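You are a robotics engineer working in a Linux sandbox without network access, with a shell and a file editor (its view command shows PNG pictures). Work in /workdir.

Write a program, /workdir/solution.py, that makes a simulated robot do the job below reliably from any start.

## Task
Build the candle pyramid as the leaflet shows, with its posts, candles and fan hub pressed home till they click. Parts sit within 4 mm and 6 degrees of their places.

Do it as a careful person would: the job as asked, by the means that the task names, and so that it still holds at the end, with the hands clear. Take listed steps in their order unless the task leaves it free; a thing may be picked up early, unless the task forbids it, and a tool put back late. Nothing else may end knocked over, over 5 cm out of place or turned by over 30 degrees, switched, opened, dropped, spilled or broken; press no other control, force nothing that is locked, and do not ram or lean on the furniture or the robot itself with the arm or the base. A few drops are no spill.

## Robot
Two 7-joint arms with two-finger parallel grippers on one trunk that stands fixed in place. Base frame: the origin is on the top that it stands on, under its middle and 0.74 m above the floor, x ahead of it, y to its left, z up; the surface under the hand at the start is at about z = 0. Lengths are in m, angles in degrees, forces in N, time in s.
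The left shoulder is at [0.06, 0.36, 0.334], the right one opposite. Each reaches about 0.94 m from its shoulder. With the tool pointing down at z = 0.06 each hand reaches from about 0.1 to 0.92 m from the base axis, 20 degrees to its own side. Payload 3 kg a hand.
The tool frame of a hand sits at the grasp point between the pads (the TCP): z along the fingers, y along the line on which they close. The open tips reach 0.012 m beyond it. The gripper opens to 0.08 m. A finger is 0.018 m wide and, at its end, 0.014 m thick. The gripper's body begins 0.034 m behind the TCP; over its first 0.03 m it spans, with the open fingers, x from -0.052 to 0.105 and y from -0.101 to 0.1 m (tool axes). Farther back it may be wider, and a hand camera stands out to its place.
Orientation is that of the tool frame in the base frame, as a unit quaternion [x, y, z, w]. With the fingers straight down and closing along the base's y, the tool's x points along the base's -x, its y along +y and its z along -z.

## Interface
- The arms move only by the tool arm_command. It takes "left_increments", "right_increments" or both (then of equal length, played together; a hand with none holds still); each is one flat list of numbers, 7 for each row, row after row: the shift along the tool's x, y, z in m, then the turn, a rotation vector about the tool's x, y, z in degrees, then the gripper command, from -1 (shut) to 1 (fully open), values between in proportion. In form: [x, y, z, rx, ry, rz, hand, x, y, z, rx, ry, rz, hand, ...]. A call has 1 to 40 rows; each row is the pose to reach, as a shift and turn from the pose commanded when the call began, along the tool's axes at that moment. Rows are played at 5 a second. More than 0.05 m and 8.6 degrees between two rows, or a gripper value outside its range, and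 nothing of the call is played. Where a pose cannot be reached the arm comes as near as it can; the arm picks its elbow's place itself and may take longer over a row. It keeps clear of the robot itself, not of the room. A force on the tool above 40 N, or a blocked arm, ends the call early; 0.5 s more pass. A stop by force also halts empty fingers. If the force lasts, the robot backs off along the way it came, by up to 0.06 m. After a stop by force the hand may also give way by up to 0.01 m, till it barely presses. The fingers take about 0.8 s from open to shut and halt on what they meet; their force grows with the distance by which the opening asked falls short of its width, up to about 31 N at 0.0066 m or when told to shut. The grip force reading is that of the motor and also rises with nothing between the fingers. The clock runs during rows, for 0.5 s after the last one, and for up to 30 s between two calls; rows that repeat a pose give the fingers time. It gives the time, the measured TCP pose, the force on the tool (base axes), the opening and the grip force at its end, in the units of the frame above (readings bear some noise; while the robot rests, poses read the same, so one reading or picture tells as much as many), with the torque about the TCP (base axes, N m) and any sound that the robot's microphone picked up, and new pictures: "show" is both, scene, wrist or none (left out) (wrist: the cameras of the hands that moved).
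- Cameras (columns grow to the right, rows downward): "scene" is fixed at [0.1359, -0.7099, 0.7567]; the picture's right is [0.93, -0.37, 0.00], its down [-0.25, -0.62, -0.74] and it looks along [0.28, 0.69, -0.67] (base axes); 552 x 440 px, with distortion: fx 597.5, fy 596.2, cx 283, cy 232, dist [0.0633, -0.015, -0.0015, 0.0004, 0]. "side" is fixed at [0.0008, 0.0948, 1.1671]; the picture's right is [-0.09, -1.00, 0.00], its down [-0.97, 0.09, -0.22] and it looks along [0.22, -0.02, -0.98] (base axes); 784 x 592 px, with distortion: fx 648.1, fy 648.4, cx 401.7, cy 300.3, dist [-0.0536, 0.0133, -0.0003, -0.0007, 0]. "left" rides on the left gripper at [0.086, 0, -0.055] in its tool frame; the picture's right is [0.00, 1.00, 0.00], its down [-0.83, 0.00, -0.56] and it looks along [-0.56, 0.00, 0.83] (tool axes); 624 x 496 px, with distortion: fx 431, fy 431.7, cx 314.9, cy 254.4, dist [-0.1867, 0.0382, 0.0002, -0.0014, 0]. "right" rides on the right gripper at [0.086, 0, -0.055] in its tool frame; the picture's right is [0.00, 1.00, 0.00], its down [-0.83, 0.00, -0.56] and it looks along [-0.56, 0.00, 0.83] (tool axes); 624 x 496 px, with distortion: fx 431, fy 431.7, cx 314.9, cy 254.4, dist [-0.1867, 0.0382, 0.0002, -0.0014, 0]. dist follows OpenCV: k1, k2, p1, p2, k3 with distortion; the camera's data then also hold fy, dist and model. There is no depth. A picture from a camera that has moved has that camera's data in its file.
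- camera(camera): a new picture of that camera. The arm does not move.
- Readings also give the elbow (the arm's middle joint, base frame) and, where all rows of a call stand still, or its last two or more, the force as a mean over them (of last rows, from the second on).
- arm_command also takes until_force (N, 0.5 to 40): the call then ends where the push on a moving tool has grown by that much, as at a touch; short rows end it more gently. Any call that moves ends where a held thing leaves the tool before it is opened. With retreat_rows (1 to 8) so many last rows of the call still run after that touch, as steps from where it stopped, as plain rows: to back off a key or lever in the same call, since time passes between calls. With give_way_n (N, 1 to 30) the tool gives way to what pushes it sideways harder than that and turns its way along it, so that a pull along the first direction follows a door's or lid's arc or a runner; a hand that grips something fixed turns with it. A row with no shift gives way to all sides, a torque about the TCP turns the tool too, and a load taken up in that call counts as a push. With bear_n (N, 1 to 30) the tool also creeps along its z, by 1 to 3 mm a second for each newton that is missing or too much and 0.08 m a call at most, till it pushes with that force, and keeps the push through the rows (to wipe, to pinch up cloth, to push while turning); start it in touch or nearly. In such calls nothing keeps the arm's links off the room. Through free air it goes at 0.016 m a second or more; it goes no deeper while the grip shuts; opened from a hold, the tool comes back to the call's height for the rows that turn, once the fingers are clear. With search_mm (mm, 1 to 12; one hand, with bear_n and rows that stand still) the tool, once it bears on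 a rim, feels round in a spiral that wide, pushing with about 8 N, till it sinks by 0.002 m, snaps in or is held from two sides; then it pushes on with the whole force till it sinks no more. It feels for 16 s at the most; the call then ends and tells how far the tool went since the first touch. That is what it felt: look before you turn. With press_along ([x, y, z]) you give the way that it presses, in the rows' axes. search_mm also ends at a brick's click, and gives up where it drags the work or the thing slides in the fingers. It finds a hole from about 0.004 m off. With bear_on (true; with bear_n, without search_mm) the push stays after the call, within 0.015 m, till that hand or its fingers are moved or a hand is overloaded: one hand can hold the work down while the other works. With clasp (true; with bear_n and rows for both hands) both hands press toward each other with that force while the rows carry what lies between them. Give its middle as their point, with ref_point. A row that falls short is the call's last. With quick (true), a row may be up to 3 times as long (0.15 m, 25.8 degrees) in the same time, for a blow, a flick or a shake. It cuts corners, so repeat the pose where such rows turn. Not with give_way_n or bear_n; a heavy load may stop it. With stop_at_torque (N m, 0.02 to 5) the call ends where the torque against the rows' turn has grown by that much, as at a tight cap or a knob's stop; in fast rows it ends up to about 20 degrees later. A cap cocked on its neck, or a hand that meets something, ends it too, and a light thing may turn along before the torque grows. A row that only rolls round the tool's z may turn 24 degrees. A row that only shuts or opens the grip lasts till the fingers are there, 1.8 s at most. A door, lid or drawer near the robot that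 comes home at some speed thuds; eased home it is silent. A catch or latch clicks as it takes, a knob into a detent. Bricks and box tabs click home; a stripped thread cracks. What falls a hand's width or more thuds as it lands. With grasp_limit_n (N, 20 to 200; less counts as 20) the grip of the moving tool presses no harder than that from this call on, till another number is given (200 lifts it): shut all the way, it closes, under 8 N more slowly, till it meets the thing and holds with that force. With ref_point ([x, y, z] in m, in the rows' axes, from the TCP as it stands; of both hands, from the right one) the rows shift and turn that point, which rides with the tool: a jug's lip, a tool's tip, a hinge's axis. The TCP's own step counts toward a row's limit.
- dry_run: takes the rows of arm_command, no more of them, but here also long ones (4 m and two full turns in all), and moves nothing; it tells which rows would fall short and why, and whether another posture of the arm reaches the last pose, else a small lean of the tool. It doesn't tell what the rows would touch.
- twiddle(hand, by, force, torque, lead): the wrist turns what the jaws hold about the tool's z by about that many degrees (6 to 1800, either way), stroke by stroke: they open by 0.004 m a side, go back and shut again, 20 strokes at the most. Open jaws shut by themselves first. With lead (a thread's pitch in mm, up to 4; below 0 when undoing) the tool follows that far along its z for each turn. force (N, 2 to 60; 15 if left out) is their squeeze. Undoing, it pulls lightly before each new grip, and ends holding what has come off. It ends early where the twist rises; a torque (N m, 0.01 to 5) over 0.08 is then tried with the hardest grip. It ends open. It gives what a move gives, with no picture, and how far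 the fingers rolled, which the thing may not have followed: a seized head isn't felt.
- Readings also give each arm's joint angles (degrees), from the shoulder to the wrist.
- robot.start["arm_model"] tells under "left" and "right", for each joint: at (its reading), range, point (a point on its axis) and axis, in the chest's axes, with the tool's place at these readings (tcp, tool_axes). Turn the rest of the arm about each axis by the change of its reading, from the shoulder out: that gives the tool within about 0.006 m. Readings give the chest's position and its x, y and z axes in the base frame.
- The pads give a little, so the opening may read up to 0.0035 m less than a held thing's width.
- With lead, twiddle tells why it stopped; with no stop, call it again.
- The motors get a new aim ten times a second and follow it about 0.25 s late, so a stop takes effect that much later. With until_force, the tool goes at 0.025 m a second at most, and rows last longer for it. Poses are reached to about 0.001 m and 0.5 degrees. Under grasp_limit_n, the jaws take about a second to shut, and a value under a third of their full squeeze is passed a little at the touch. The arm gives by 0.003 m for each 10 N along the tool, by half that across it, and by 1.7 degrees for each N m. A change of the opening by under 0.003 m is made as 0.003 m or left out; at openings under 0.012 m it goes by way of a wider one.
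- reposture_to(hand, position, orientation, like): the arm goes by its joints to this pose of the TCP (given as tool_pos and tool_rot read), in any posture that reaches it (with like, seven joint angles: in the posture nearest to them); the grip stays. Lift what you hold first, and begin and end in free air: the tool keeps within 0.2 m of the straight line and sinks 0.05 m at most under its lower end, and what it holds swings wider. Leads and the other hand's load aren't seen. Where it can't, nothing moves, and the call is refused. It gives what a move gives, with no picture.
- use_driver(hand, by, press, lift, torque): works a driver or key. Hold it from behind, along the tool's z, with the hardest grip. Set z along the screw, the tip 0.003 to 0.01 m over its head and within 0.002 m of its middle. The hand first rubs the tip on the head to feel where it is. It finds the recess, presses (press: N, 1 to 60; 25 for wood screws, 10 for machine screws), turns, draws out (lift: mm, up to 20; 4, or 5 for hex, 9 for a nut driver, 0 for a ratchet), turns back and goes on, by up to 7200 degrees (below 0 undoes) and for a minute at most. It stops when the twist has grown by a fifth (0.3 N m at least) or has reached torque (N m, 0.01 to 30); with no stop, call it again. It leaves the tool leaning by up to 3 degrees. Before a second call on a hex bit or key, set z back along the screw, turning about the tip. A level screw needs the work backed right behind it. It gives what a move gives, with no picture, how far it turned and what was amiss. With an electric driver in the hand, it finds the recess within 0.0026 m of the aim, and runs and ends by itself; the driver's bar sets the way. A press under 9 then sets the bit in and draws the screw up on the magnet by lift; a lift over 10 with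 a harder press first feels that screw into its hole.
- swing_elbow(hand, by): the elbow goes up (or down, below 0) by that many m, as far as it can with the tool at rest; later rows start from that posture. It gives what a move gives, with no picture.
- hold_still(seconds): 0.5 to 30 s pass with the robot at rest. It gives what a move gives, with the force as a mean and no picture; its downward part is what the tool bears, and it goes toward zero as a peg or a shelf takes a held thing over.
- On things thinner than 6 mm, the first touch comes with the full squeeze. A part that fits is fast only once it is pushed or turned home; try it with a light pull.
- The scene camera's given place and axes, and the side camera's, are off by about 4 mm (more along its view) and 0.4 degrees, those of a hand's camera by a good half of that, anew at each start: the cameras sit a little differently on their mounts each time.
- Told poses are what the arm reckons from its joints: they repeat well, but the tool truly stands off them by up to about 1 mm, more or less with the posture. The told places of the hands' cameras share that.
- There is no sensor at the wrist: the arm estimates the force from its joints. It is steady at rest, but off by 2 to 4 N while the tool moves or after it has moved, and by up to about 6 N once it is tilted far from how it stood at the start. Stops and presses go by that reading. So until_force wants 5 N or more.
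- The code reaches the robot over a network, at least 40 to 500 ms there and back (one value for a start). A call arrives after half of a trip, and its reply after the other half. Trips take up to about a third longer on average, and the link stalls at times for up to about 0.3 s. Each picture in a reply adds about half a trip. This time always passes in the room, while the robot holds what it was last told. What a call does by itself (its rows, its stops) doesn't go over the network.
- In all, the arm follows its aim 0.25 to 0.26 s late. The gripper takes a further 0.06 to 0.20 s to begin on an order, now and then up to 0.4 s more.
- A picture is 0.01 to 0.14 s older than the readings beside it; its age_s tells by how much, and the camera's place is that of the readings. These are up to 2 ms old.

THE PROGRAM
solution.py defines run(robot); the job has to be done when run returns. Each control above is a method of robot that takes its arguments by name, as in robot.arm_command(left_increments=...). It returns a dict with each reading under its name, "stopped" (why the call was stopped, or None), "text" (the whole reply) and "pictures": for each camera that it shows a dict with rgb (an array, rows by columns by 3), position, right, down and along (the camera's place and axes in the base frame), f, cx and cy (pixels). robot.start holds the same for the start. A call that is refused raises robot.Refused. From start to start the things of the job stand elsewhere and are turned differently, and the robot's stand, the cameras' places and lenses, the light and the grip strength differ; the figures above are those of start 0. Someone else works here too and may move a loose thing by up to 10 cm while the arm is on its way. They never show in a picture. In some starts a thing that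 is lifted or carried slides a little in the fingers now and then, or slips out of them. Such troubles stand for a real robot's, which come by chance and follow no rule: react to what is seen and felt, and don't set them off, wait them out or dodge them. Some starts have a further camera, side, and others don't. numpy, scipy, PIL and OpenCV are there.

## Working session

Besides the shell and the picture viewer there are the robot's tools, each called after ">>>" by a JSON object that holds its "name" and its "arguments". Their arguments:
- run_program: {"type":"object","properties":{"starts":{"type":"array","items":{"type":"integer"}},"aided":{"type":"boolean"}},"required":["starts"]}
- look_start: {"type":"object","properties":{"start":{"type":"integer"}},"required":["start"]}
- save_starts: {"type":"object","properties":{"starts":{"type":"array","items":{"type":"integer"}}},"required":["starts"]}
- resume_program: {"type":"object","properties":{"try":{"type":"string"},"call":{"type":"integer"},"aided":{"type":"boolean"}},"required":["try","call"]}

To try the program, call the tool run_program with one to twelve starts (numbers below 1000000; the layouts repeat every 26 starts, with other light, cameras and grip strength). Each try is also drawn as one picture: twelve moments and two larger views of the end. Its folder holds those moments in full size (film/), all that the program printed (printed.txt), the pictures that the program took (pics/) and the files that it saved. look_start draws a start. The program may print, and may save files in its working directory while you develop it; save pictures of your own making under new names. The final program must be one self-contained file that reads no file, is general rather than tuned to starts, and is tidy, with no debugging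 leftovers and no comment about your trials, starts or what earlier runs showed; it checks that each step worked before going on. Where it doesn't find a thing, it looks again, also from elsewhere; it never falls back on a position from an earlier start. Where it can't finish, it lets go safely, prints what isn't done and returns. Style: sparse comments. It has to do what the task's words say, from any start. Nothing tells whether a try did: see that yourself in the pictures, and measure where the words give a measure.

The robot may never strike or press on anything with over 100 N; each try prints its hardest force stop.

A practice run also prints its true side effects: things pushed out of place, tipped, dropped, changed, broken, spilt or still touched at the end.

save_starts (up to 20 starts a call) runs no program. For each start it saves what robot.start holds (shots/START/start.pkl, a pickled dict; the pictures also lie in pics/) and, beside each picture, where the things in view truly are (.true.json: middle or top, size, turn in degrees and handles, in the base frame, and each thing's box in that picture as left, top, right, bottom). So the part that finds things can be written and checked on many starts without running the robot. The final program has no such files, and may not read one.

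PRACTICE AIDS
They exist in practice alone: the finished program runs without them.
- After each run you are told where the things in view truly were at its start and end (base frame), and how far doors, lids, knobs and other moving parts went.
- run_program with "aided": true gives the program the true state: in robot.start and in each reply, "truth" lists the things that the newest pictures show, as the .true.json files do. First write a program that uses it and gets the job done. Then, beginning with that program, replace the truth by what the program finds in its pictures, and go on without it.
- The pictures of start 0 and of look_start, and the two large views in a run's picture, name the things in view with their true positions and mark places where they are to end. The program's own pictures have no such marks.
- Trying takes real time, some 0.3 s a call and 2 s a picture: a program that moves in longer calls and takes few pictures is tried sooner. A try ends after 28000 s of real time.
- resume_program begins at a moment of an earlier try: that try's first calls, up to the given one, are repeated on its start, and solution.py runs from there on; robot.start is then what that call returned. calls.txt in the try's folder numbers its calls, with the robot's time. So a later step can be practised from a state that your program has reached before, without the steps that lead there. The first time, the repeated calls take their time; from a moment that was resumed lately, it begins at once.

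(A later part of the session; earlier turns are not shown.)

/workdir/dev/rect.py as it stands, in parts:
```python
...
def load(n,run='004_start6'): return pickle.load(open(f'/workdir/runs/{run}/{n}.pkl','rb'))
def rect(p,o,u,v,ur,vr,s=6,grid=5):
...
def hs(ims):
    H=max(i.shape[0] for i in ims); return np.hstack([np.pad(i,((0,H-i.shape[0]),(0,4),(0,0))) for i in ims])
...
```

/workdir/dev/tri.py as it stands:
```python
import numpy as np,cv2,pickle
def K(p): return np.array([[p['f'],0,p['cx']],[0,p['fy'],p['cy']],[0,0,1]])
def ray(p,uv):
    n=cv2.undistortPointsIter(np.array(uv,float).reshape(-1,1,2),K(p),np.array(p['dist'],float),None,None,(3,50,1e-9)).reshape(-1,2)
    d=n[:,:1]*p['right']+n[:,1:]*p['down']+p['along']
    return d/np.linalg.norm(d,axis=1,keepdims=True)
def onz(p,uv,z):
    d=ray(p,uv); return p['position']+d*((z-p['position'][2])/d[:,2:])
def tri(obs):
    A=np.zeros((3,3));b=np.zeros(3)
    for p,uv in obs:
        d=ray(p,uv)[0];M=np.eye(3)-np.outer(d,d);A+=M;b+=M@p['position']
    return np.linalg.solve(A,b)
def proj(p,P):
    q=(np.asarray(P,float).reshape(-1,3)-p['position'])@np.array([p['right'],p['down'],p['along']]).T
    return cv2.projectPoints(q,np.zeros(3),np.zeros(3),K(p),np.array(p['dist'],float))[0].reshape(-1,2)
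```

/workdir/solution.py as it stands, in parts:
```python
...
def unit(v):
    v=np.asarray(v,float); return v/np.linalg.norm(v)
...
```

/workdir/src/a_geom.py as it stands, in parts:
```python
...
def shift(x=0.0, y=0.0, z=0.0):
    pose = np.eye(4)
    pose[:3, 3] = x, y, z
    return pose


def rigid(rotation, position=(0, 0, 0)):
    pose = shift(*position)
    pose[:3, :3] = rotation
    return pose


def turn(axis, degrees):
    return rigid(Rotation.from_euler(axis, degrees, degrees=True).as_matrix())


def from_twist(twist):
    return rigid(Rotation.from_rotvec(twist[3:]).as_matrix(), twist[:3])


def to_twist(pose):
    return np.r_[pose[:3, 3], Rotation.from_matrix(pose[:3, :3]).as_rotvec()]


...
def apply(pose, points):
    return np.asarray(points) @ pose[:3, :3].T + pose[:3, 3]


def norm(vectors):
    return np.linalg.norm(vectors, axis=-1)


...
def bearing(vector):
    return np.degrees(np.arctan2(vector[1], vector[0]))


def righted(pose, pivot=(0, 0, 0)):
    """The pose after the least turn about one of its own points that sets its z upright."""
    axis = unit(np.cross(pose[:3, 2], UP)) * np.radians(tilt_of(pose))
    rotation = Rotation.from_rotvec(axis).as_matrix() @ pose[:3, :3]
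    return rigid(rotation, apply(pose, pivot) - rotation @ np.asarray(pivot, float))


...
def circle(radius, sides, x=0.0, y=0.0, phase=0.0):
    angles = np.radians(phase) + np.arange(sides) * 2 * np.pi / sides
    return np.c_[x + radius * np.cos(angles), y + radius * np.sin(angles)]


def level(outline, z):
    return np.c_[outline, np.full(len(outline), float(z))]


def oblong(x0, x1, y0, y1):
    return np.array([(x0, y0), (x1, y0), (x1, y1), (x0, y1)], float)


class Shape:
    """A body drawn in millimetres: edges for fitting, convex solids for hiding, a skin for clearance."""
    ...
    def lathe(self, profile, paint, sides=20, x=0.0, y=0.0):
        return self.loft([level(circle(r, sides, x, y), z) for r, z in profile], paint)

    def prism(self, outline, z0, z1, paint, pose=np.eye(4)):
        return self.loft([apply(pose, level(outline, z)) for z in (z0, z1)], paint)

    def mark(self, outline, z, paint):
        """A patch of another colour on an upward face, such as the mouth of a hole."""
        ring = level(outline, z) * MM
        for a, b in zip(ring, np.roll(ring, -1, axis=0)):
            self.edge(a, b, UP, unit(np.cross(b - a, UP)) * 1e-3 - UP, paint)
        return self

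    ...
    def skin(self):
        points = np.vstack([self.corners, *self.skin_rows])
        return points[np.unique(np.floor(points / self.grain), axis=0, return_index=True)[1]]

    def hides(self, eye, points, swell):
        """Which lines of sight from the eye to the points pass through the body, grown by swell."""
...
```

```bash
cd /workdir; head -48 runs/008_start8/printed.txt | cut -c1-120
```

```text
rep t 3.5 [0.3997, -0.0492, 0.2996] [-0.174, 0.985, -0.004, 0.001] F [-0.4, -0.5, -1.0] T [0.06, 0.02, -0.22] w 0.0801 0
   |  | keys []
rep t 3.5 err mm [-0.3  0.8 -0.4] deg [-0.43 -0.19  0.04] [-0.4, -0.5, -1.0]
down60 t 4.8 err mm [ 0.   0.1 -0.3] deg [-0.02  0.11  0.04] [-0.2, 0.1, -0.8]
hold t 6.5 err mm [0.  0.  0.2] deg [0.   0.   0.04] [0.9, 0.5, -0.3]
down4 t 7.5 err mm [0.  0.  0.2] deg [0.   0.   0.04] [-1.6, 0.2, 0.8]
down4 t 8.6 err mm [ 0.2  0.2 -0.1] deg [0.   0.   0.04] [-0.1, -0.7, 0.0]
down4 t 9.7 err mm [0.5 0.4 0. ] deg [0.   0.   0.04] [-0.2, 0.5, 0.6]
down4 t 10.8 err mm [-0.1  0.  -0.2] deg [0.   0.   0.04] [-0.4, 0.1, 0.5]
down4 t 11.8 err mm [ 0.   0.  -0.1] deg [-0.02  0.11  0.04] [0.1, 0.3, -0.4]
down10 t 14.1 err mm [ 0.   0.2 -0.1] deg [0.   0.   0.04] [-0.8, 0.2, 1.3]
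down10 t 16.4 err mm [-0.4  0.4  0.3] deg [0.   0.   0.04] [-0.8, 0.8, -0.4]
down10 t 18.7 err mm [ 0.1  0.  -0.2] deg [ 0.    0.   -0.08] [-0.7, -0.2, -0.4]
down10 t 21.0 err mm [0.2 0.2 0.3] deg [0.   0.   0.04] [-0.8, -0.3, 0.5]
x.3 t 21.8 err mm [-0.2  0.2  0.2] deg [0.   0.   0.04] [-0.8, -0.3, 0.5]
x.3 t 22.7 err mm [-0.5  0.2  0.2] deg [0.   0.   0.04] [-0.8, -0.2, 0.6]
x.3 t 23.6 err mm [-0.   0.6  0. ] deg [0.   0.   0.04] [-0.5, 0.3, 0.4]
x.3 t 24.5 err mm [-0.4  0.6  0.1] deg [0.   0.   0.04] [-0.6, 0.3, 0.4]
x.3 t 25.4 err mm [-0.1 -0.4 -0.1] deg [ 0.    0.   -0.08] [-0.8, -0.1, -0.9]
x.3 t 26.2 err mm [-0.4 -0.3 -0.1] deg [0.   0.   0.04] [-0.7, -0.1, -0.9]
x-.3 t 27.1 err mm [-0.1 -0.3 -0.1] deg [0.   0.   0.04] [-0.8, -0.2, -0.9]
x-.3 t 28.0 err mm [ 0.2 -0.3 -0.1] deg [0.   0.   0.04] [-0.7, -0.1, -0.8]
x-.3 t 28.9 err mm [ 0.5 -0.3 -0.1] deg [0.   0.   0.04] [-0.8, -0.1, -0.9]
x-.3 t 29.7 err mm [-0.3  0.  -0.1] deg [0.   0.   0.04] [0.7, -0.5, -0.3]
x-.3 t 30.6 err mm [ 0.3 -0.1 -0.2] deg [0.   0.   0.04] [0.2, -0.2, -0.6]
x-.3 t 31.5 err mm [ 0.6 -0.1 -0.2] deg [0.   0.   0.04] [0.2, -0.1, -0.6]
y.3 t 32.4 err mm [ 0.2  0.7 -0.1] deg [0.   0.   0.04] [-0.2, -0.3, -0.5]
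y.3 t 33.2 err mm [ 0.2  0.3 -0.2] deg [0.   0.   0.04] [-0.2, -0.3, -0.6]
y.3 t 34.1 err mm [ 0.2  0.  -0.1] deg [0.   0.   0.04] [-0.1, -0.3, -0.5]
y.3 t 35.0 err mm [ 0.2 -0.3 -0.1] deg [0.   0.   0.04] [-0.2, -0.3, -0.4]
y.3 t 35.9 err mm [-0.3  0.2 -0.1] deg [0.   0.   0.04] [-0.5, 0.6, -0.8]
y.3 t 36.8 err mm [-0.3 -0.2 -0.1] deg [0.   0.   0.04] [-0.6, 0.6, -0.8]
down1 t 37.6 err mm [-0.3 -0.1 -0.5] deg [0.   0.   0.04] [-0.6, -0.1, -1.0]
down1 t 38.6 err mm [-0.2 -0.2 -0.4] deg [0.   0.   0.04] [-0.8, 0.3, -0.2]
down1 t 39.5 err mm [ 0.1 -0.3 -0.4] deg [0.   0.   0.04] [-0.5, 0.1, -0.2]
down1 t 40.4 err mm [-0.1 -0.  -0.4] deg [0.   0.   0.04] [-0.4, 0.1, 0.1]
down1 t 41.3 err mm [0.  0.1 0.1] deg [0.   0.   0.04] [-1.1, -0.1, 1.3]
down1 t 42.1 err mm [ 0.  -0.   0.2] deg [0.   0.   0.04] [0.4, -0.2, 0.8]
0.03 43.6 0.0301
0.02 44.7 0.0203
0.016 45.8 0.0161
0.014 47.2 0.0133
0.012 48.0 0.0133
0.01 49.5 0.0101
0.005 50.6 0.0046
0.008 52.0 0.0088
0.0 53.0 0.0
rep t 55.0 [0.3998, -0.2003, 0.4501] [0.001, 1.0, 0.0, 0.001] F [-0.2, 0.7, -1.2] T [-0.07, 0.02, -0.18] w 0.0 27.9 [20.
```

```bash
cd /workdir
cd dev && python3 - <<'E'
from rect import *
r='008_start8'
cv2.imwrite('../v/m.png',hs([rect(load('pole1',r),[0,0,0],[1,0,0],[0,0,1],(-200,200),(-60,620),1.2,grid=50),load('pole0',r)['rgb'][::-1,::-1,::-1]]))
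E
```

```text
(no output)
```

View /workdir/v/m.png

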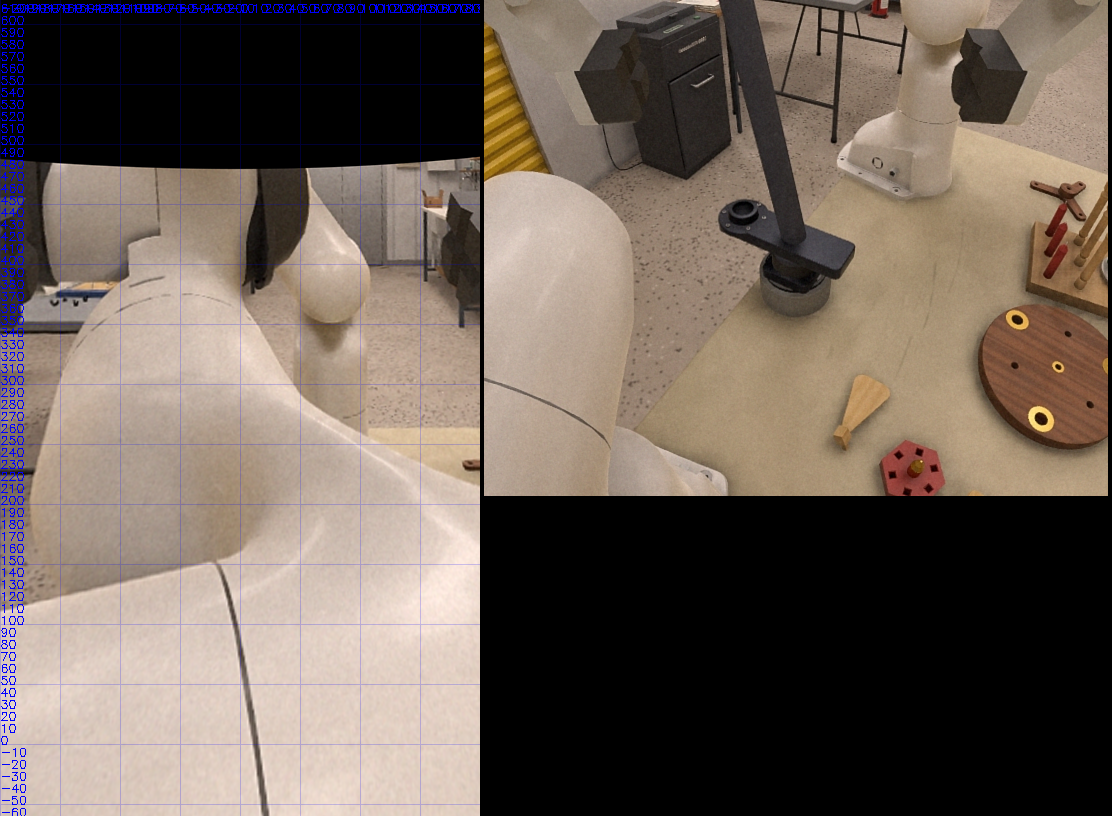

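```bash
cd /workdir/dev && python3 - <<'E'
from rect import *
p=load('pole0','008_start8')
for n,(u,v) in dict(front=(843,255),back=(722,212),polefoot=(794,237),poletop=(735,0),footbottom=(800,300)).items():
    d=ray(p,(623-(u-484),495-v))[0]; print(n,(p['position']-d*p['position'][1]/d[1]).round(3))
P=pickle.load(open('../shots/8/start.pkl','rb'))['pictures']['side']
s=784/640; t=592/490
for n,z,pts in (('rack',.022,[(775,1266),(855,1239),(890,1321),(807,1353)]),('holder',.022,[(1058,1168),(1085,1159),(1129,1241),(1101,1252)])):
    q=onz(P,[((u-640)*s,(v-980)*t) for u,v in pts],z); print(n,q.round(3),np.linalg.norm(q-np.roll(q,1,0),axis=1).round(3))
def top(p,c,z,yaw,ur,vr,s):
    a=np.radians(yaw); return rect(p,[c[0],c[1],z],[np.cos(a),np.sin(a),0],[-np.sin(a),np.cos(a),0],ur,vr,s,grid=10)
T=np.array([0.42,0.036,0.33])
cv2.imwrite('../v/m.png',hs([top(load('post2'),(.47,-.205),.022,95,(-90,90),(-90,130),2.4),rect(load('v_x','007_start8'),T-[0,-.008,0],[-1,0,0],[0,0,1],(-120,120),(-60,30),2.6,grid=10),rect(load('v_y','007_start8'),T+[0,.07,0],[-1,0,0],[0,0,1],(-100,80),(-60,30),4,grid=10)]))
E
```

```text
front [0.073 0.    0.108]
back [-0.108  0.     0.097]
polefoot [0.005 0.    0.105]
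poletop [-0.058  0.     0.38 ]
footbottom [ 0.016  0.    -0.019]
rack [[0.479 0.329 0.022]
 [0.477 0.173 0.022]
 [0.303 0.16  0.022]
 [0.3   0.315 0.022]] [0.179 0.156 0.175 0.155]
holder [[ 0.478 -0.25   0.022]
 [ 0.478 -0.309  0.022]
 [ 0.287 -0.311  0.022]
 [ 0.286 -0.252  0.022]] [0.192 0.06  0.191 0.06 ]
```

View /workdir/v/m.png

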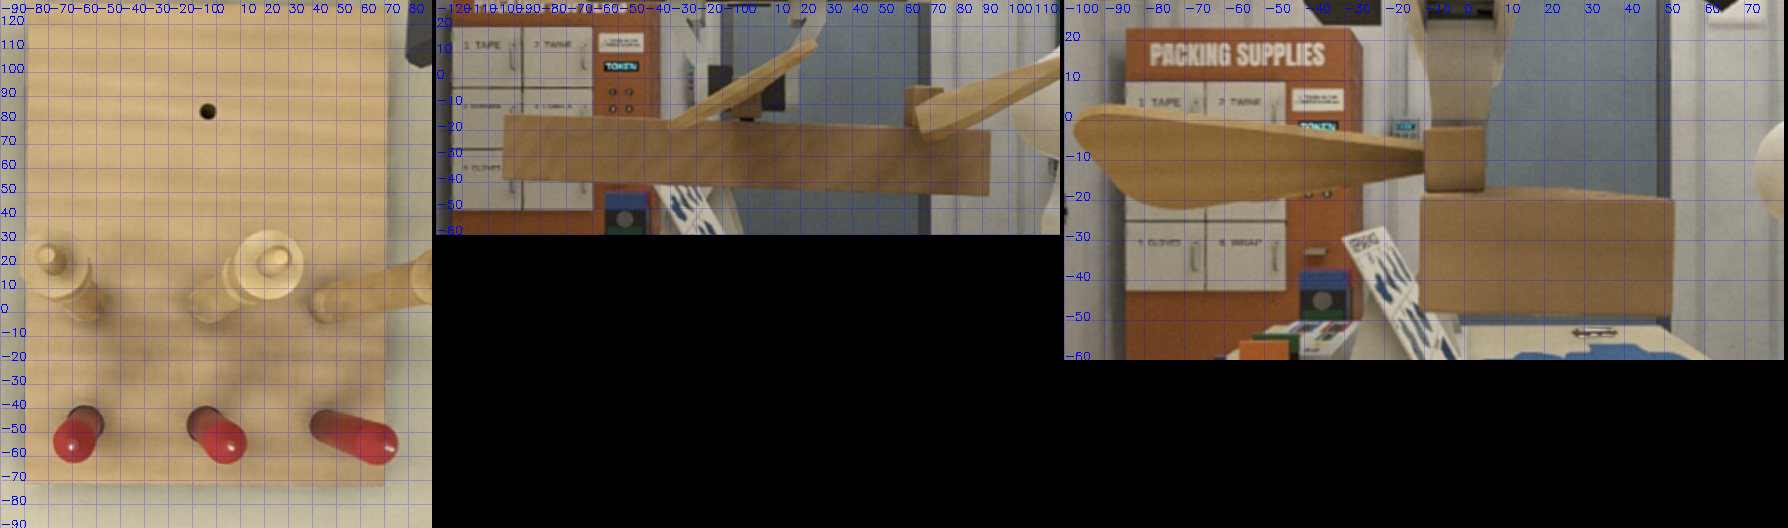

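```bash
cd /workdir
cat > src/b_shapes.py <<'E'


PAINTS = ("pine", "walnut", "red", "green", "white", "dark", "any")
BASE_TOP = 22 * MM
POST_HOLES = circle(60, 3, phase=90)
CANDLE_HOLES = circle(82, 3, phase=30)
RACK_POSTS = [(x, 0) for x in (-50, 0, 50)]
RACK_CANDLES = [(x, -50) for x in (-50, 0, 50)]
RACK_PIN = (0, 80)
HUB_SLOTS = [turn("z", 60 * k) @ shift(23 * MM, 0, 16 * MM) for k in range(6)]
HOLDER_SLOTS = [turn("z", side) @ shift(22 * MM, y * MM, 24 * MM) for side in (90, -90) for y in (-70, 0, 70)]


def base_shape():
    shape = Shape(2.5, 6).lathe([(100, 0), (100, 22)], "walnut", 96)
    for x, y in POST_HOLES:
        shape.mark(circle(5, 24, x, y), 22, "dark")
    for x, y in CANDLE_HOLES:
        shape.mark(circle(8.2, 32, x, y), 22.3, "dark").mark(circle(16, 48, x, y), 22.3, "any")
    return shape.mark(circle(4.3, 16), 22.3, "dark").mark(circle(8, 24), 22.3, "any")


def turntable_shape():
    shape = Shape().lathe([(2.2, 0), (3, 1), (3, 22)], "any", 12).lathe([(44, 22), (44, 26)], "white", 64)
    shape.lathe([(6.5, 26), (6.5, 122)], "walnut", 16).lathe([(3, 122), (3, 198.5), (2, 200)], "any", 12)
    tree = [(12, 32), (6.5, 46), (9, 46.1), (4.5, 58), (6, 58.1), (1.5, 83)]
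    for x, y in circle(29, 3, phase=90):
        shape.lathe(tree, "green", 12, x, y)
    return shape


def post_shape():
    return Shape().lathe([(2.7, 0), (4, 1.6), (4, 12), (7.5, 12), (7.5, 24), (5.2, 28), (7.3, 33), (6.3, 38),
                          (6.3, 109), (7.3, 114), (5.2, 120), (7.5, 125), (7.5, 137), (3, 137), (3, 147),
                          (1.7, 149)], "pine", 16)


def candle_shape():
    return Shape().lathe([(5.8, 0), (7, 1.5), (7, 68), (1.8, 78)], "red", 16)


def bridge_shape():
    shape = Shape().prism(circle(17, 12), 8, 22, "walnut").mark(circle(3.8, 20), 20.3, "dark")
    arm = np.array([(0, -12), (65.5, -9.7), (70.5, -6), (70.5, 6), (65.5, 9.7), (0, 12)])
    for x, y in POST_HOLES:
        shape.prism(arm, 0, 8, "walnut", turn("z", bearing((x, y)))).mark(circle(3.5, 16, x, y), 6.8, "any")
    return shape


def hub_shape():
    shape = Shape().prism(circle(35.8, 6, phase=30), 0, 16, "red")
    for k in range(6):
        shape.mark(apply(turn("z", 60 * k), level(oblong(19.8, 26.2, -3.2, 3.2), 0))[:, :2], 15, "dark")
    return shape.lathe([(7, 16), (7, 36), (3, 41), (4.7, 46), (0.8, 54)], "any", 16)


def vane_shape(back=-5.0, front=9.0, top=16.0, peg=11.0, root=7.0, wide=23.5, tip=92.0, corner=12.0, thick=3.0, mid=8.0, pitch=30.0, side=6.0, pw=3.0):
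    shape = Shape(1.0, 2).prism(oblong(back, front, -side, side), 0, top, "pine")
    shape.prism(oblong(-pw, pw, -pw, pw), -peg, 0, "pine")
    angles = np.radians(np.linspace(0, 103, 7))
    half = np.r_[np.c_[tip - corner + corner * np.cos(angles), wide - corner + corner * np.sin(angles)], [(front, root)]]
    shape.spacing = 2 * MM
    return shape.prism(np.r_[half[::-1] * (1, -1), half], -thick / 2, thick / 2, "pine", shift(z=mid) @ turn("x", pitch))


def rack_shape():
    return Shape(4, 6).prism(oblong(-75, 75, -75, 130), 0, 22, "pine").mark(circle(3.6, 16, *RACK_PIN), 22, "dark")


def holder_shape():
    shape = Shape(3, 4).prism(oblong(-95, 95, -30, 30), 0, 24, "pine")
    for slot in HOLDER_SLOTS:
        shape.mark(oblong(-3.3, 3.3, -3.3, 3.3) + slot[:2, 3] / MM, 24, "dark")
    return shape


SHAPES = {"base": base_shape(), "turntable": turntable_shape(), "post": post_shape(), "candle": candle_shape(),
          "bridge": bridge_shape(), "hub": hub_shape(), "vane": vane_shape(), "rack": rack_shape(),
          "holder": holder_shape()}
E
cat > src/c_vision.py <<'E'


# ---------------------------------------------------------------- pictures

MOUNT = rigid(np.c_[(0, 1, 0), unit((-0.8269, 0, -0.5623)), unit((-0.5623, 0, 0.8269))], (0.0857, 0, -0.0543))


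@dataclass
class Lens:
    """What is learnt about one camera: how it sits on its mount and how it renders the table's colour."""
    offset: np.ndarray = field(default_factory=lambda: np.eye(4))
    table: np.ndarray = None


class Shot:
    def __init__(self, picture, lens, opening=None):
        self.rgb, self.lens, self.opening = picture["rgb"], lens, opening
        axes = np.c_[picture["right"], picture["down"], picture["along"]]
        self.told = rigid(Rotation.from_matrix(axes).as_matrix(), picture["position"])
        self.tool = self.told @ inv(MOUNT)
        self.focal = np.array([picture["f"], picture.get("fy", picture["f"])])
        self.centre = np.array([picture["cx"], picture["cy"]])
        self.dist = np.array(picture.get("dist", np.zeros(5)), float)
        self.size = np.array(self.rgb.shape[1::-1])
        self.blockers = []

    @property
    def pose(self):
        return self.told @ self.lens.offset

    @property
    def eye(self):
        return self.pose[:3, 3]

    def project(self, points):
        pose = self.pose
        local = (points - pose[:3, 3]) @ pose[:3, :3]
        depth = np.maximum(local[..., 2], 1e-4)
        x, y = np.clip(local[..., 0] / depth, -2, 2), np.clip(local[..., 1] / depth, -2, 2)
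        k1, k2, p1, p2, k3 = self.dist
        r2 = x * x + y * y
        gain = 1 + r2 * (k1 + r2 * (k2 + r2 * k3))
        return self.centre + self.focal * np.stack([x * gain + 2 * p1 * x * y + p2 * (r2 + 2 * x * x),
                                                    y * gain + p1 * (r2 + 2 * y * y) + 2 * p2 * x * y], -1)

    def frames(self, pixels, margin=3):
        return ((pixels > margin) & (pixels < self.size - 1 - margin)).all(-1)

    @cached_property
    def tones(self):
        """Log brightness and the two log colour ratios, which shading leaves alone."""
        r, g, b = cv2.split(np.log(cv2.GaussianBlur(self.rgb.astype(np.float32), (0, 0), 0.7) + 12))
        return np.dstack([(r + 2 * g + b) / 4, r - g, g - b])

    @cached_property
    def signal(self):
        """Colour channels scaled to their grain, in which edges are looked for."""
        r, g, b = cv2.split(cv2.GaussianBlur(self.rgb.astype(np.float32), (0, 0), 0.6))
        channels = np.dstack([(r + 2 * g + b) / 4, r - g, (r + g) / 2 - b])
        grain = np.median(np.abs(channels[2:] - channels[:-2]), axis=(0, 1))
        return channels / np.hypot(grain, (1.5, 0.7, 0.9)).astype(np.float32)

    @cached_property
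    def paints(self):
        return np.ones((*self.rgb.shape[:2], len(PAINTS)), np.float32)


def sample(image, pixels):
    pixels = np.asarray(pixels, np.float32)
    return cv2.remap(image, pixels[..., 0], pixels[..., 1], cv2.INTER_LINEAR, borderMode=cv2.BORDER_REPLICATE)


def paint_at(shot, pixels, paints):
    column, row = np.moveaxis(np.clip(pixels.round().astype(int), 0, shot.size - 1), -1, 0)
    return shot.paints[row, column, paints]


# ---------------------------------------------------------------- fitting shapes to edges

def outline(shape, pose, shot, blockers):
    """Points of the shape's edges that the shot should show, with their pixels, normals, weights and paints."""
    points, tangents, first, second, paints = shape.edges
    eye = apply(inv(pose), shot.eye)
    front_a, front_b = (((eye - points) * normals).sum(1) > 0 for normals in (first, second))
    bend = (first * second).sum(1)
    rim = (front_a != front_b) & (front_a | (bend > -0.99))
    keep = np.flatnonzero(rim | (front_a & front_b & (bend < 0.3)))
    keep = keep[shot.frames(shot.project(apply(pose, points[keep])))]
    outward = unit(first[keep] + second[keep])
    seen = ~shape.hides(eye, points[keep] + 0.25 * MM * (outward + first[keep]), -0.05 * MM)
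    keep, outward = keep[seen], outward[seen]
    for other, where in [*blockers, *shot.blockers]:
        seen = ~other.hides(apply(inv(where), shot.eye), apply(inv(where) @ pose, points[keep]), 0.6 * MM)
        keep, outward = keep[seen], outward[seen]
    pixels, ahead, beside = (shot.project(apply(pose, points[keep] + step))
                             for step in (0, tangents[keep], outward * 0.2 * MM))
    normals = unit(ahead - pixels)[:, ::-1] * (1, -1)
    normals *= np.where(((beside - pixels) * normals).sum(1) < 0, -1, 1)[:, None]
    weights = np.minimum(norm(ahead - pixels) / 3, 1) * np.where(rim[keep], 1, 0.4)
    return apply(pose, points[keep]), pixels, normals, weights, paints[keep]


class Scan:
    """Edge strength along the normals of a shape's outline, and how the outline moves with the shape."""

    def __init__(self, shape, pose, shots, frame, reach, blockers=()):
        self.step = 0.5 if reach <= 8 else 1.0
        self.offsets = np.arange(-reach, reach + self.step / 2, self.step)
        parts = [self.along_normals(shot, frame, *outline(shape, pose, shot, blockers)) for shot in shots]
        self.owner = np.concatenate([np.full(len(part[0]), k) for k, part in enumerate(parts)])
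        self.weights, self.slope, self.support, self.motion, self.lens_motion = map(np.concatenate, zip(*parts))

    def along_normals(self, shot, frame, points, pixels, normals, weights, paints):
        if not len(points):
            return weights, *np.zeros((2, 0, len(self.offsets))), *np.zeros((2, 0, 6))
        lines = pixels[:, None] + normals[:, None] * self.offsets[:, None]
        across, along = normals[:, None], normals[:, None, ::-1] * (1, -1)
        change = sum(sample(shot.signal, lines + k * along + across * 0.75)
                     - sample(shot.signal, lines + k * along - across * 0.75) for k in (-1.5, 0, 1.5)) / 3
        drift = sample(shot.signal, lines + along * 1.5) - sample(shot.signal, lines - along * 1.5)
        slope = norm(change)
        support = slope ** 2 / (slope ** 2 + 2 * norm(drift) ** 2 + 16)
        support *= (slope / (ndimage.maximum_filter1d(slope, int(4 / self.step) + 1) + 1e-6)) ** 2
        support *= 0.3 + 0.7 * paint_at(shot, lines - across * 2, paints[:, None])
        gradient = np.stack([((shot.project(points + 1e-4 * axis) - pixels) * normals).sum(1) / 1e-4
                             for axis in np.eye(3)], 1)
        own, lens = (np.c_[gradient @ f[:3, :3], np.cross(points - f[:3, 3], gradient) @ f[:3, :3]]
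                     for f in (frame, shot.pose))
        return weights, slope, support, own, -lens

    def search(self, start, spread):
        """The best twist within the spread, by sampling ever more narrowly round the best samples."""
        rng = np.random.default_rng(0)
        rows = rng.permutation(len(self.weights))[:350]
        motion, weights = self.motion[rows] * spread / self.step, self.weights[rows] / self.weights[rows].sum()
        samples = rng.normal(size=(1500, 6)) * rng.uniform(0.2, 1.3, (1500, 1))
        for blur in np.geomspace(len(self.offsets) / 14, 1.0, 6):
            support = np.pad(ndimage.gaussian_filter1d(self.support[rows], blur), ((0, 0), (1, 1)))
            columns = np.clip((samples @ motion.T + support.shape[1] / 2).astype(int), 0, support.shape[1] - 1)
            score = support[np.arange(len(rows)), columns] @ weights
            score *= np.exp(-0.006 * ((samples + start / spread) ** 2).sum(1))
            best = samples[np.argsort(-score)[:40]]
            a, b, c = rng.integers(0, 40, (3, 700))
            samples = np.r_[best, best[a // 2] + rng.uniform(0.1, 0.8, (700, 1)) * (best[b] - best[c])]
        return best[0] * spread

    def matches(self, expected, width):
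        """For each normal, the offset of the likeliest edge near the expected one, and its support."""
        left, middle, right = self.slope[:, :-2], self.slope[:, 1:-1], self.slope[:, 2:]
        peak = (middle > left) & (middle >= right)
        offsets = self.offsets[1:-1] + peak * self.step * (left - right) / (2 * (left - 2 * middle + right) - 1e-9)
        score = peak * self.support[:, 1:-1] * np.exp(-0.5 * ((offsets - expected[:, None]) / width) ** 2)
        pick = np.arange(len(score)), score.argmax(1)
        return offsets[pick], score[pick]

    def solve(self, motion, start, spread, widths):
        twist = np.zeros(len(spread))
        for width in widths:
            offsets, support = self.matches(motion @ twist, width)
            weighted = motion.T * (self.weights * support * 0.5)
            twist = np.linalg.solve(weighted @ motion + np.diag(spread ** -2.0),
                                    weighted @ offsets - start / spread ** 2)
        return twist


@dataclass
class Fit:
    pose: np.ndarray
    quality: float = 0.0
    per_shot: tuple = (0.0,)


def leeway(xy, z, tilt, yaw):
    """Standard deviations, given in millimetres and degrees, as a twist."""
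    return np.r_[np.array([xy, xy, z]) * MM, np.radians([tilt, tilt, yaw])]


def fit(shape, pose, shots, spread, frame=None, reaches=(24, 8), blockers=()):
    """Refines a pose, known to the spread in the frame's axes, until the shape's edges lie on the pictures'."""
    if frame is None:
        frame = shift(*apply(pose, shape.skin.mean(0)))
    twist, moved = np.zeros(6), pose
    for reach in (*reaches, 4, 3):
        scan = Scan(shape, moved, shots, frame @ shift(*twist[:3]), reach, blockers)
        if scan.weights.sum() < 8:
            return Fit(pose, 0.0, (0.0,) * len(shots))
        if reach > 4:
            step = scan.search(twist, spread * min(1, reach / reaches[0]))
        else:
            step = scan.solve(scan.motion, twist, spread, (2, 1.5, 1, 1) if reach == 4 else (1, 0.8, 0.8))
        twist = twist + step
        moved = frame @ from_twist(twist) @ inv(frame) @ pose
    support = scan.matches(scan.motion @ step, 1.2)[1] * scan.weights
    per_shot = [support[scan.owner == k].sum() / max(scan.weights[scan.owner == k].sum(), 8) for k in range(len(shots))]
    return Fit(moved, support.sum() / scan.weights.sum(), tuple(per_shot))


def calibrate(lens, base, shots, blockers=()):
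    """Finds the camera's true seat on its mount from several views of the base; returns the base's fit."""
    shape = SHAPES["base"]
    seen = [fit(shape, base, [shot], leeway(5, 4, 0.5, 2), blockers=blockers) for shot in shots]
    good = [(shot, inv(shot.pose) @ found.pose) for shot, found in zip(shots, seen) if found.quality > 0.35]
    if len(good) < 3:
        return Fit(base)
    spread = np.r_[leeway(20, 0.4, 0.03, 10), leeway(3, 3, 0.3, 0.3)]
    shots, before, rows, gaps = [shot for shot, _ in good], lens.offset, [], []
    for shot, relative in good:
        turned = shot.pose[:3, :3]
        rows.append(np.c_[np.eye(3), -turned] / MM)
        gaps.append(((shot.pose @ relative)[:3, 3] - base[:3, 3]) / MM)
    rough = np.linalg.lstsq(np.vstack([*rows, np.diag(1 / spread[[0, 1, 2, 6, 7, 8]])]),
                            np.r_[np.concatenate(gaps), np.zeros(6)], rcond=None)[0]
    lens.offset = before @ shift(*rough[3:])
    pose = rigid(righted(good[0][0].pose @ good[0][1])[:3, :3], base[:3, 3] + rough[:3])
    for reach, widths in ((8, (4, 3, 2)), (4, (2, 1.5, 1)), (3, (1, 0.8, 0.8))):
        frame = shift(*pose[:3, 3])
        scan = Scan(shape, pose, shots, frame, reach, blockers)
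        start = np.r_[0, 0, pose[2, 3], np.cross(UP, pose[:3, 2]), to_twist(lens.offset)]
        step = scan.solve(np.c_[scan.motion, scan.lens_motion], start, spread, widths)
        pose, lens.offset = frame @ from_twist(step[:6]) @ inv(frame) @ pose, lens.offset @ from_twist(step[6:])
    return fit(shape, pose, shots, leeway(1, 0.1, 0.01, 1), reaches=(), blockers=blockers)
E
cat > build.py <<'E'
import glob,sys
src=''.join(open(f).read() for f in sorted(glob.glob('/workdir/src/*.py')))
open('/workdir/dev/sol.py','w').write(src)
extra=''.join('\n\n'+open(f).read() for f in sys.argv[1:] if f!='-n')
if '-n' not in sys.argv: open('/workdir/solution.py','w').write(src+extra)
E
cat > dev/viz.py <<'E'
import sys; sys.path.insert(0,'/workdir/dev')
from sol import *
import sol,pickle,time
np.set_printoptions(precision=2,suppress=True,linewidth=170)
def ld(run,n): return pickle.load(open(f'/workdir/runs/{run}/{n}.pkl','rb'))
def overlay(shot,items,size=480,pad=12,blockers=(),full=False):
    px=[outline(sh,po,shot,blockers)[1] for sh,po in items]; allp=np.vstack(px)
    if full or not len(allp): c=shot.size/2; r=shot.size[0]/2
    else: lo,hi=allp.min(0),allp.max(0); c=(lo+hi)/2; r=(hi-lo).max()/2+pad
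    s=size/2/r; M=np.array([[-s,0,size/2+s*c[0]],[0,-s,size/2+s*c[1]]])
    im=cv2.warpAffine(np.ascontiguousarray(shot.rgb[:,:,::-1]),M,(size,size),flags=cv2.INTER_CUBIC)
    for k,p in enumerate(px):
        for u,v in p@M[:,:2].T+M[:,2]: cv2.circle(im,(int(u*16),int(v*16)),14,[(255,0,0),(0,255,0),(255,255,0),(255,0,255)][k%4],-1,cv2.LINE_AA,4)
    return im
def sheet(ims,c=4,name='m'):
    ims=list(ims)
    c=min(c,len(ims))
    while len(ims)%c: ims.append(ims[0]*0)
    cv2.imwrite(f'/workdir/v/{name}.png',np.vstack([np.hstack(ims[i:i+c]) for i in range(0,len(ims),c)]))
def ps(p): return f"{p[:3,3]*1000} ypr {Rotation.from_matrix(p[:3,:3]).as_euler('ZYX',degrees=True)}"
def tw(p): t=to_twist(p); return np.r_[t[:3]*1000,np.degrees(t[3:])]
E
python3 build.py -n; cd dev; python3 - <<'E'
from viz import *
import glob
M=[]
for s in range(26):
    d=pickle.load(open(f'../shots/{s}/start.pkl','rb'))
    for h in HANDS:
        m=d['arm_model'][h]; T=rigid(Rotation.from_matrix(np.array(m['tool_axes']).T).as_matrix(),d[h+'_tool_pos'])
        M.append(tw(inv(T@MOUNT)@Shot(d['pictures'][h],Lens()).told))
M=np.array(M);print(M.mean(0),M.std(0)); print(M[:6])
for h in HANDS:
    for k in range(6):
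        p=ld('005_start8',f'cal{h}{k}'); L=p['last']; T=rigid(Rotation.from_quat(L[h+'_tool_rot']).as_matrix(),L[h+'_tool_pos']); print(h,tw(inv(T@MOUNT)@Shot(p,Lens()).told))
    lens=Lens(); shots=[Shot(ld('005_start8',f'cal{h}{k}'),lens) for k in range(6)]
    t=time.time(); f=calibrate(lens,shift(.364,.036,0)@turn('z',-6),shots); print(h,ps(f.pose),np.array(f.per_shot),tw(lens.offset),time.time()-t)
    for s in shots: g=fit(SHAPES['base'],f.pose,[s],leeway(2,2,0.02,1),reaches=()); print('  ',ps(g.pose),g.quality)
E
```

```text
[ 0.   -0.06  0.13  0.01 -0.02 -0.  ] [0.56 0.41 0.32 0.05 0.05 0.05]
[[ 0.58  0.01  0.15 -0.04 -0.07 -0.07]
 [-0.96 -0.02  0.36 -0.07 -0.06 -0.08]
 [ 0.4   0.   -0.21  0.02 -0.04  0.  ]
 [-0.45  0.33  0.43  0.02 -0.04 -0.01]
 [ 0.03 -0.3  -0.2   0.    0.   -0.03]
 [-0.58  0.67  0.69  0.02  0.   -0.03]]
left [ 0.15  0.48 -0.3  -0.14 -0.15  0.05]
left [-0.04  0.21 -0.08  0.04 -0.21 -0.06]
left [-0.44  0.64 -0.16 -0.04  0.14 -0.1 ]
left [-0.07  0.37  0.24 -0.06 -0.05  0.13]
left [-0.1  -0.34  0.11 -0.12 -0.16  0.06]
left [-0.3  -0.07  0.43 -0.2   0.08  0.02]
left [364.34  34.72  -0.58] ypr [-6.41  0.02 -0.01] [0.84 0.83 0.82 0.74 0.75 0.77] [-1.85 -1.56  1.19 -0.29  0.27  0.03] 1.2258713245391846
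   [364.56  34.68  -0.63] ypr [-6.4   0.02 -0.01] 0.8504071061900885
   [364.28  34.68  -0.62] ypr [-6.4   0.02 -0.01] 0.8270653729484466
   [364.15  34.87  -0.38] ypr [-6.39  0.02 -0.01] 0.8351299960627697
   [364.8   34.58  -0.44] ypr [-6.48  0.03 -0.01] 0.7912490875617616
   [363.96  34.69  -0.63] ypr [-6.41  0.03 -0.01] 0.7755609664913852
   [364.28  35.16  -0.16] ypr [-6.4   0.02 -0.  ] 0.781088297209882
right [ 0.71  0.42  0.13  0.05 -0.1   0.05]
right [-0.05  0.92  0.67  0.11 -0.06  0.25]
right [ 0.93 -0.53 -0.12 -0.15 -0.05  0.07]
right [ 1.13  0.23  0.58 -0.01 -0.2   0.02]
right [ 0.53  0.37  0.91 -0.02 -0.18  0.03]
right [ 0.75 -0.11  0.34 -0.08 -0.04  0.07]
right [364.85  36.09  -0.02] ypr [-6.62 -0.   -0.02] [0.84 0.82 0.82 0.78 0.79 0.76] [ 1.28 -2.77  0.49 -0.54  0.4   0.14] 1.094759464263916
   [364.91  35.99  -0.22] ypr [-6.6  -0.   -0.02] 0.8428689596511575
   [364.74  36.21  -0.09] ypr [-6.64 -0.   -0.02] 0.8336656713652247
   [364.79  36.29   0.44] ypr [-6.64 -0.   -0.02] 0.8261924304557168
   [364.95  36.04   0.15] ypr [-6.62 -0.   -0.02] 0.785249352402177
   [364.9   36.1   -0.37] ypr [-6.62 -0.   -0.02] 0.7967245031809762
   [364.46  36.12   0.36] ypr [-6.63 -0.   -0.02] 0.771219558647552
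```

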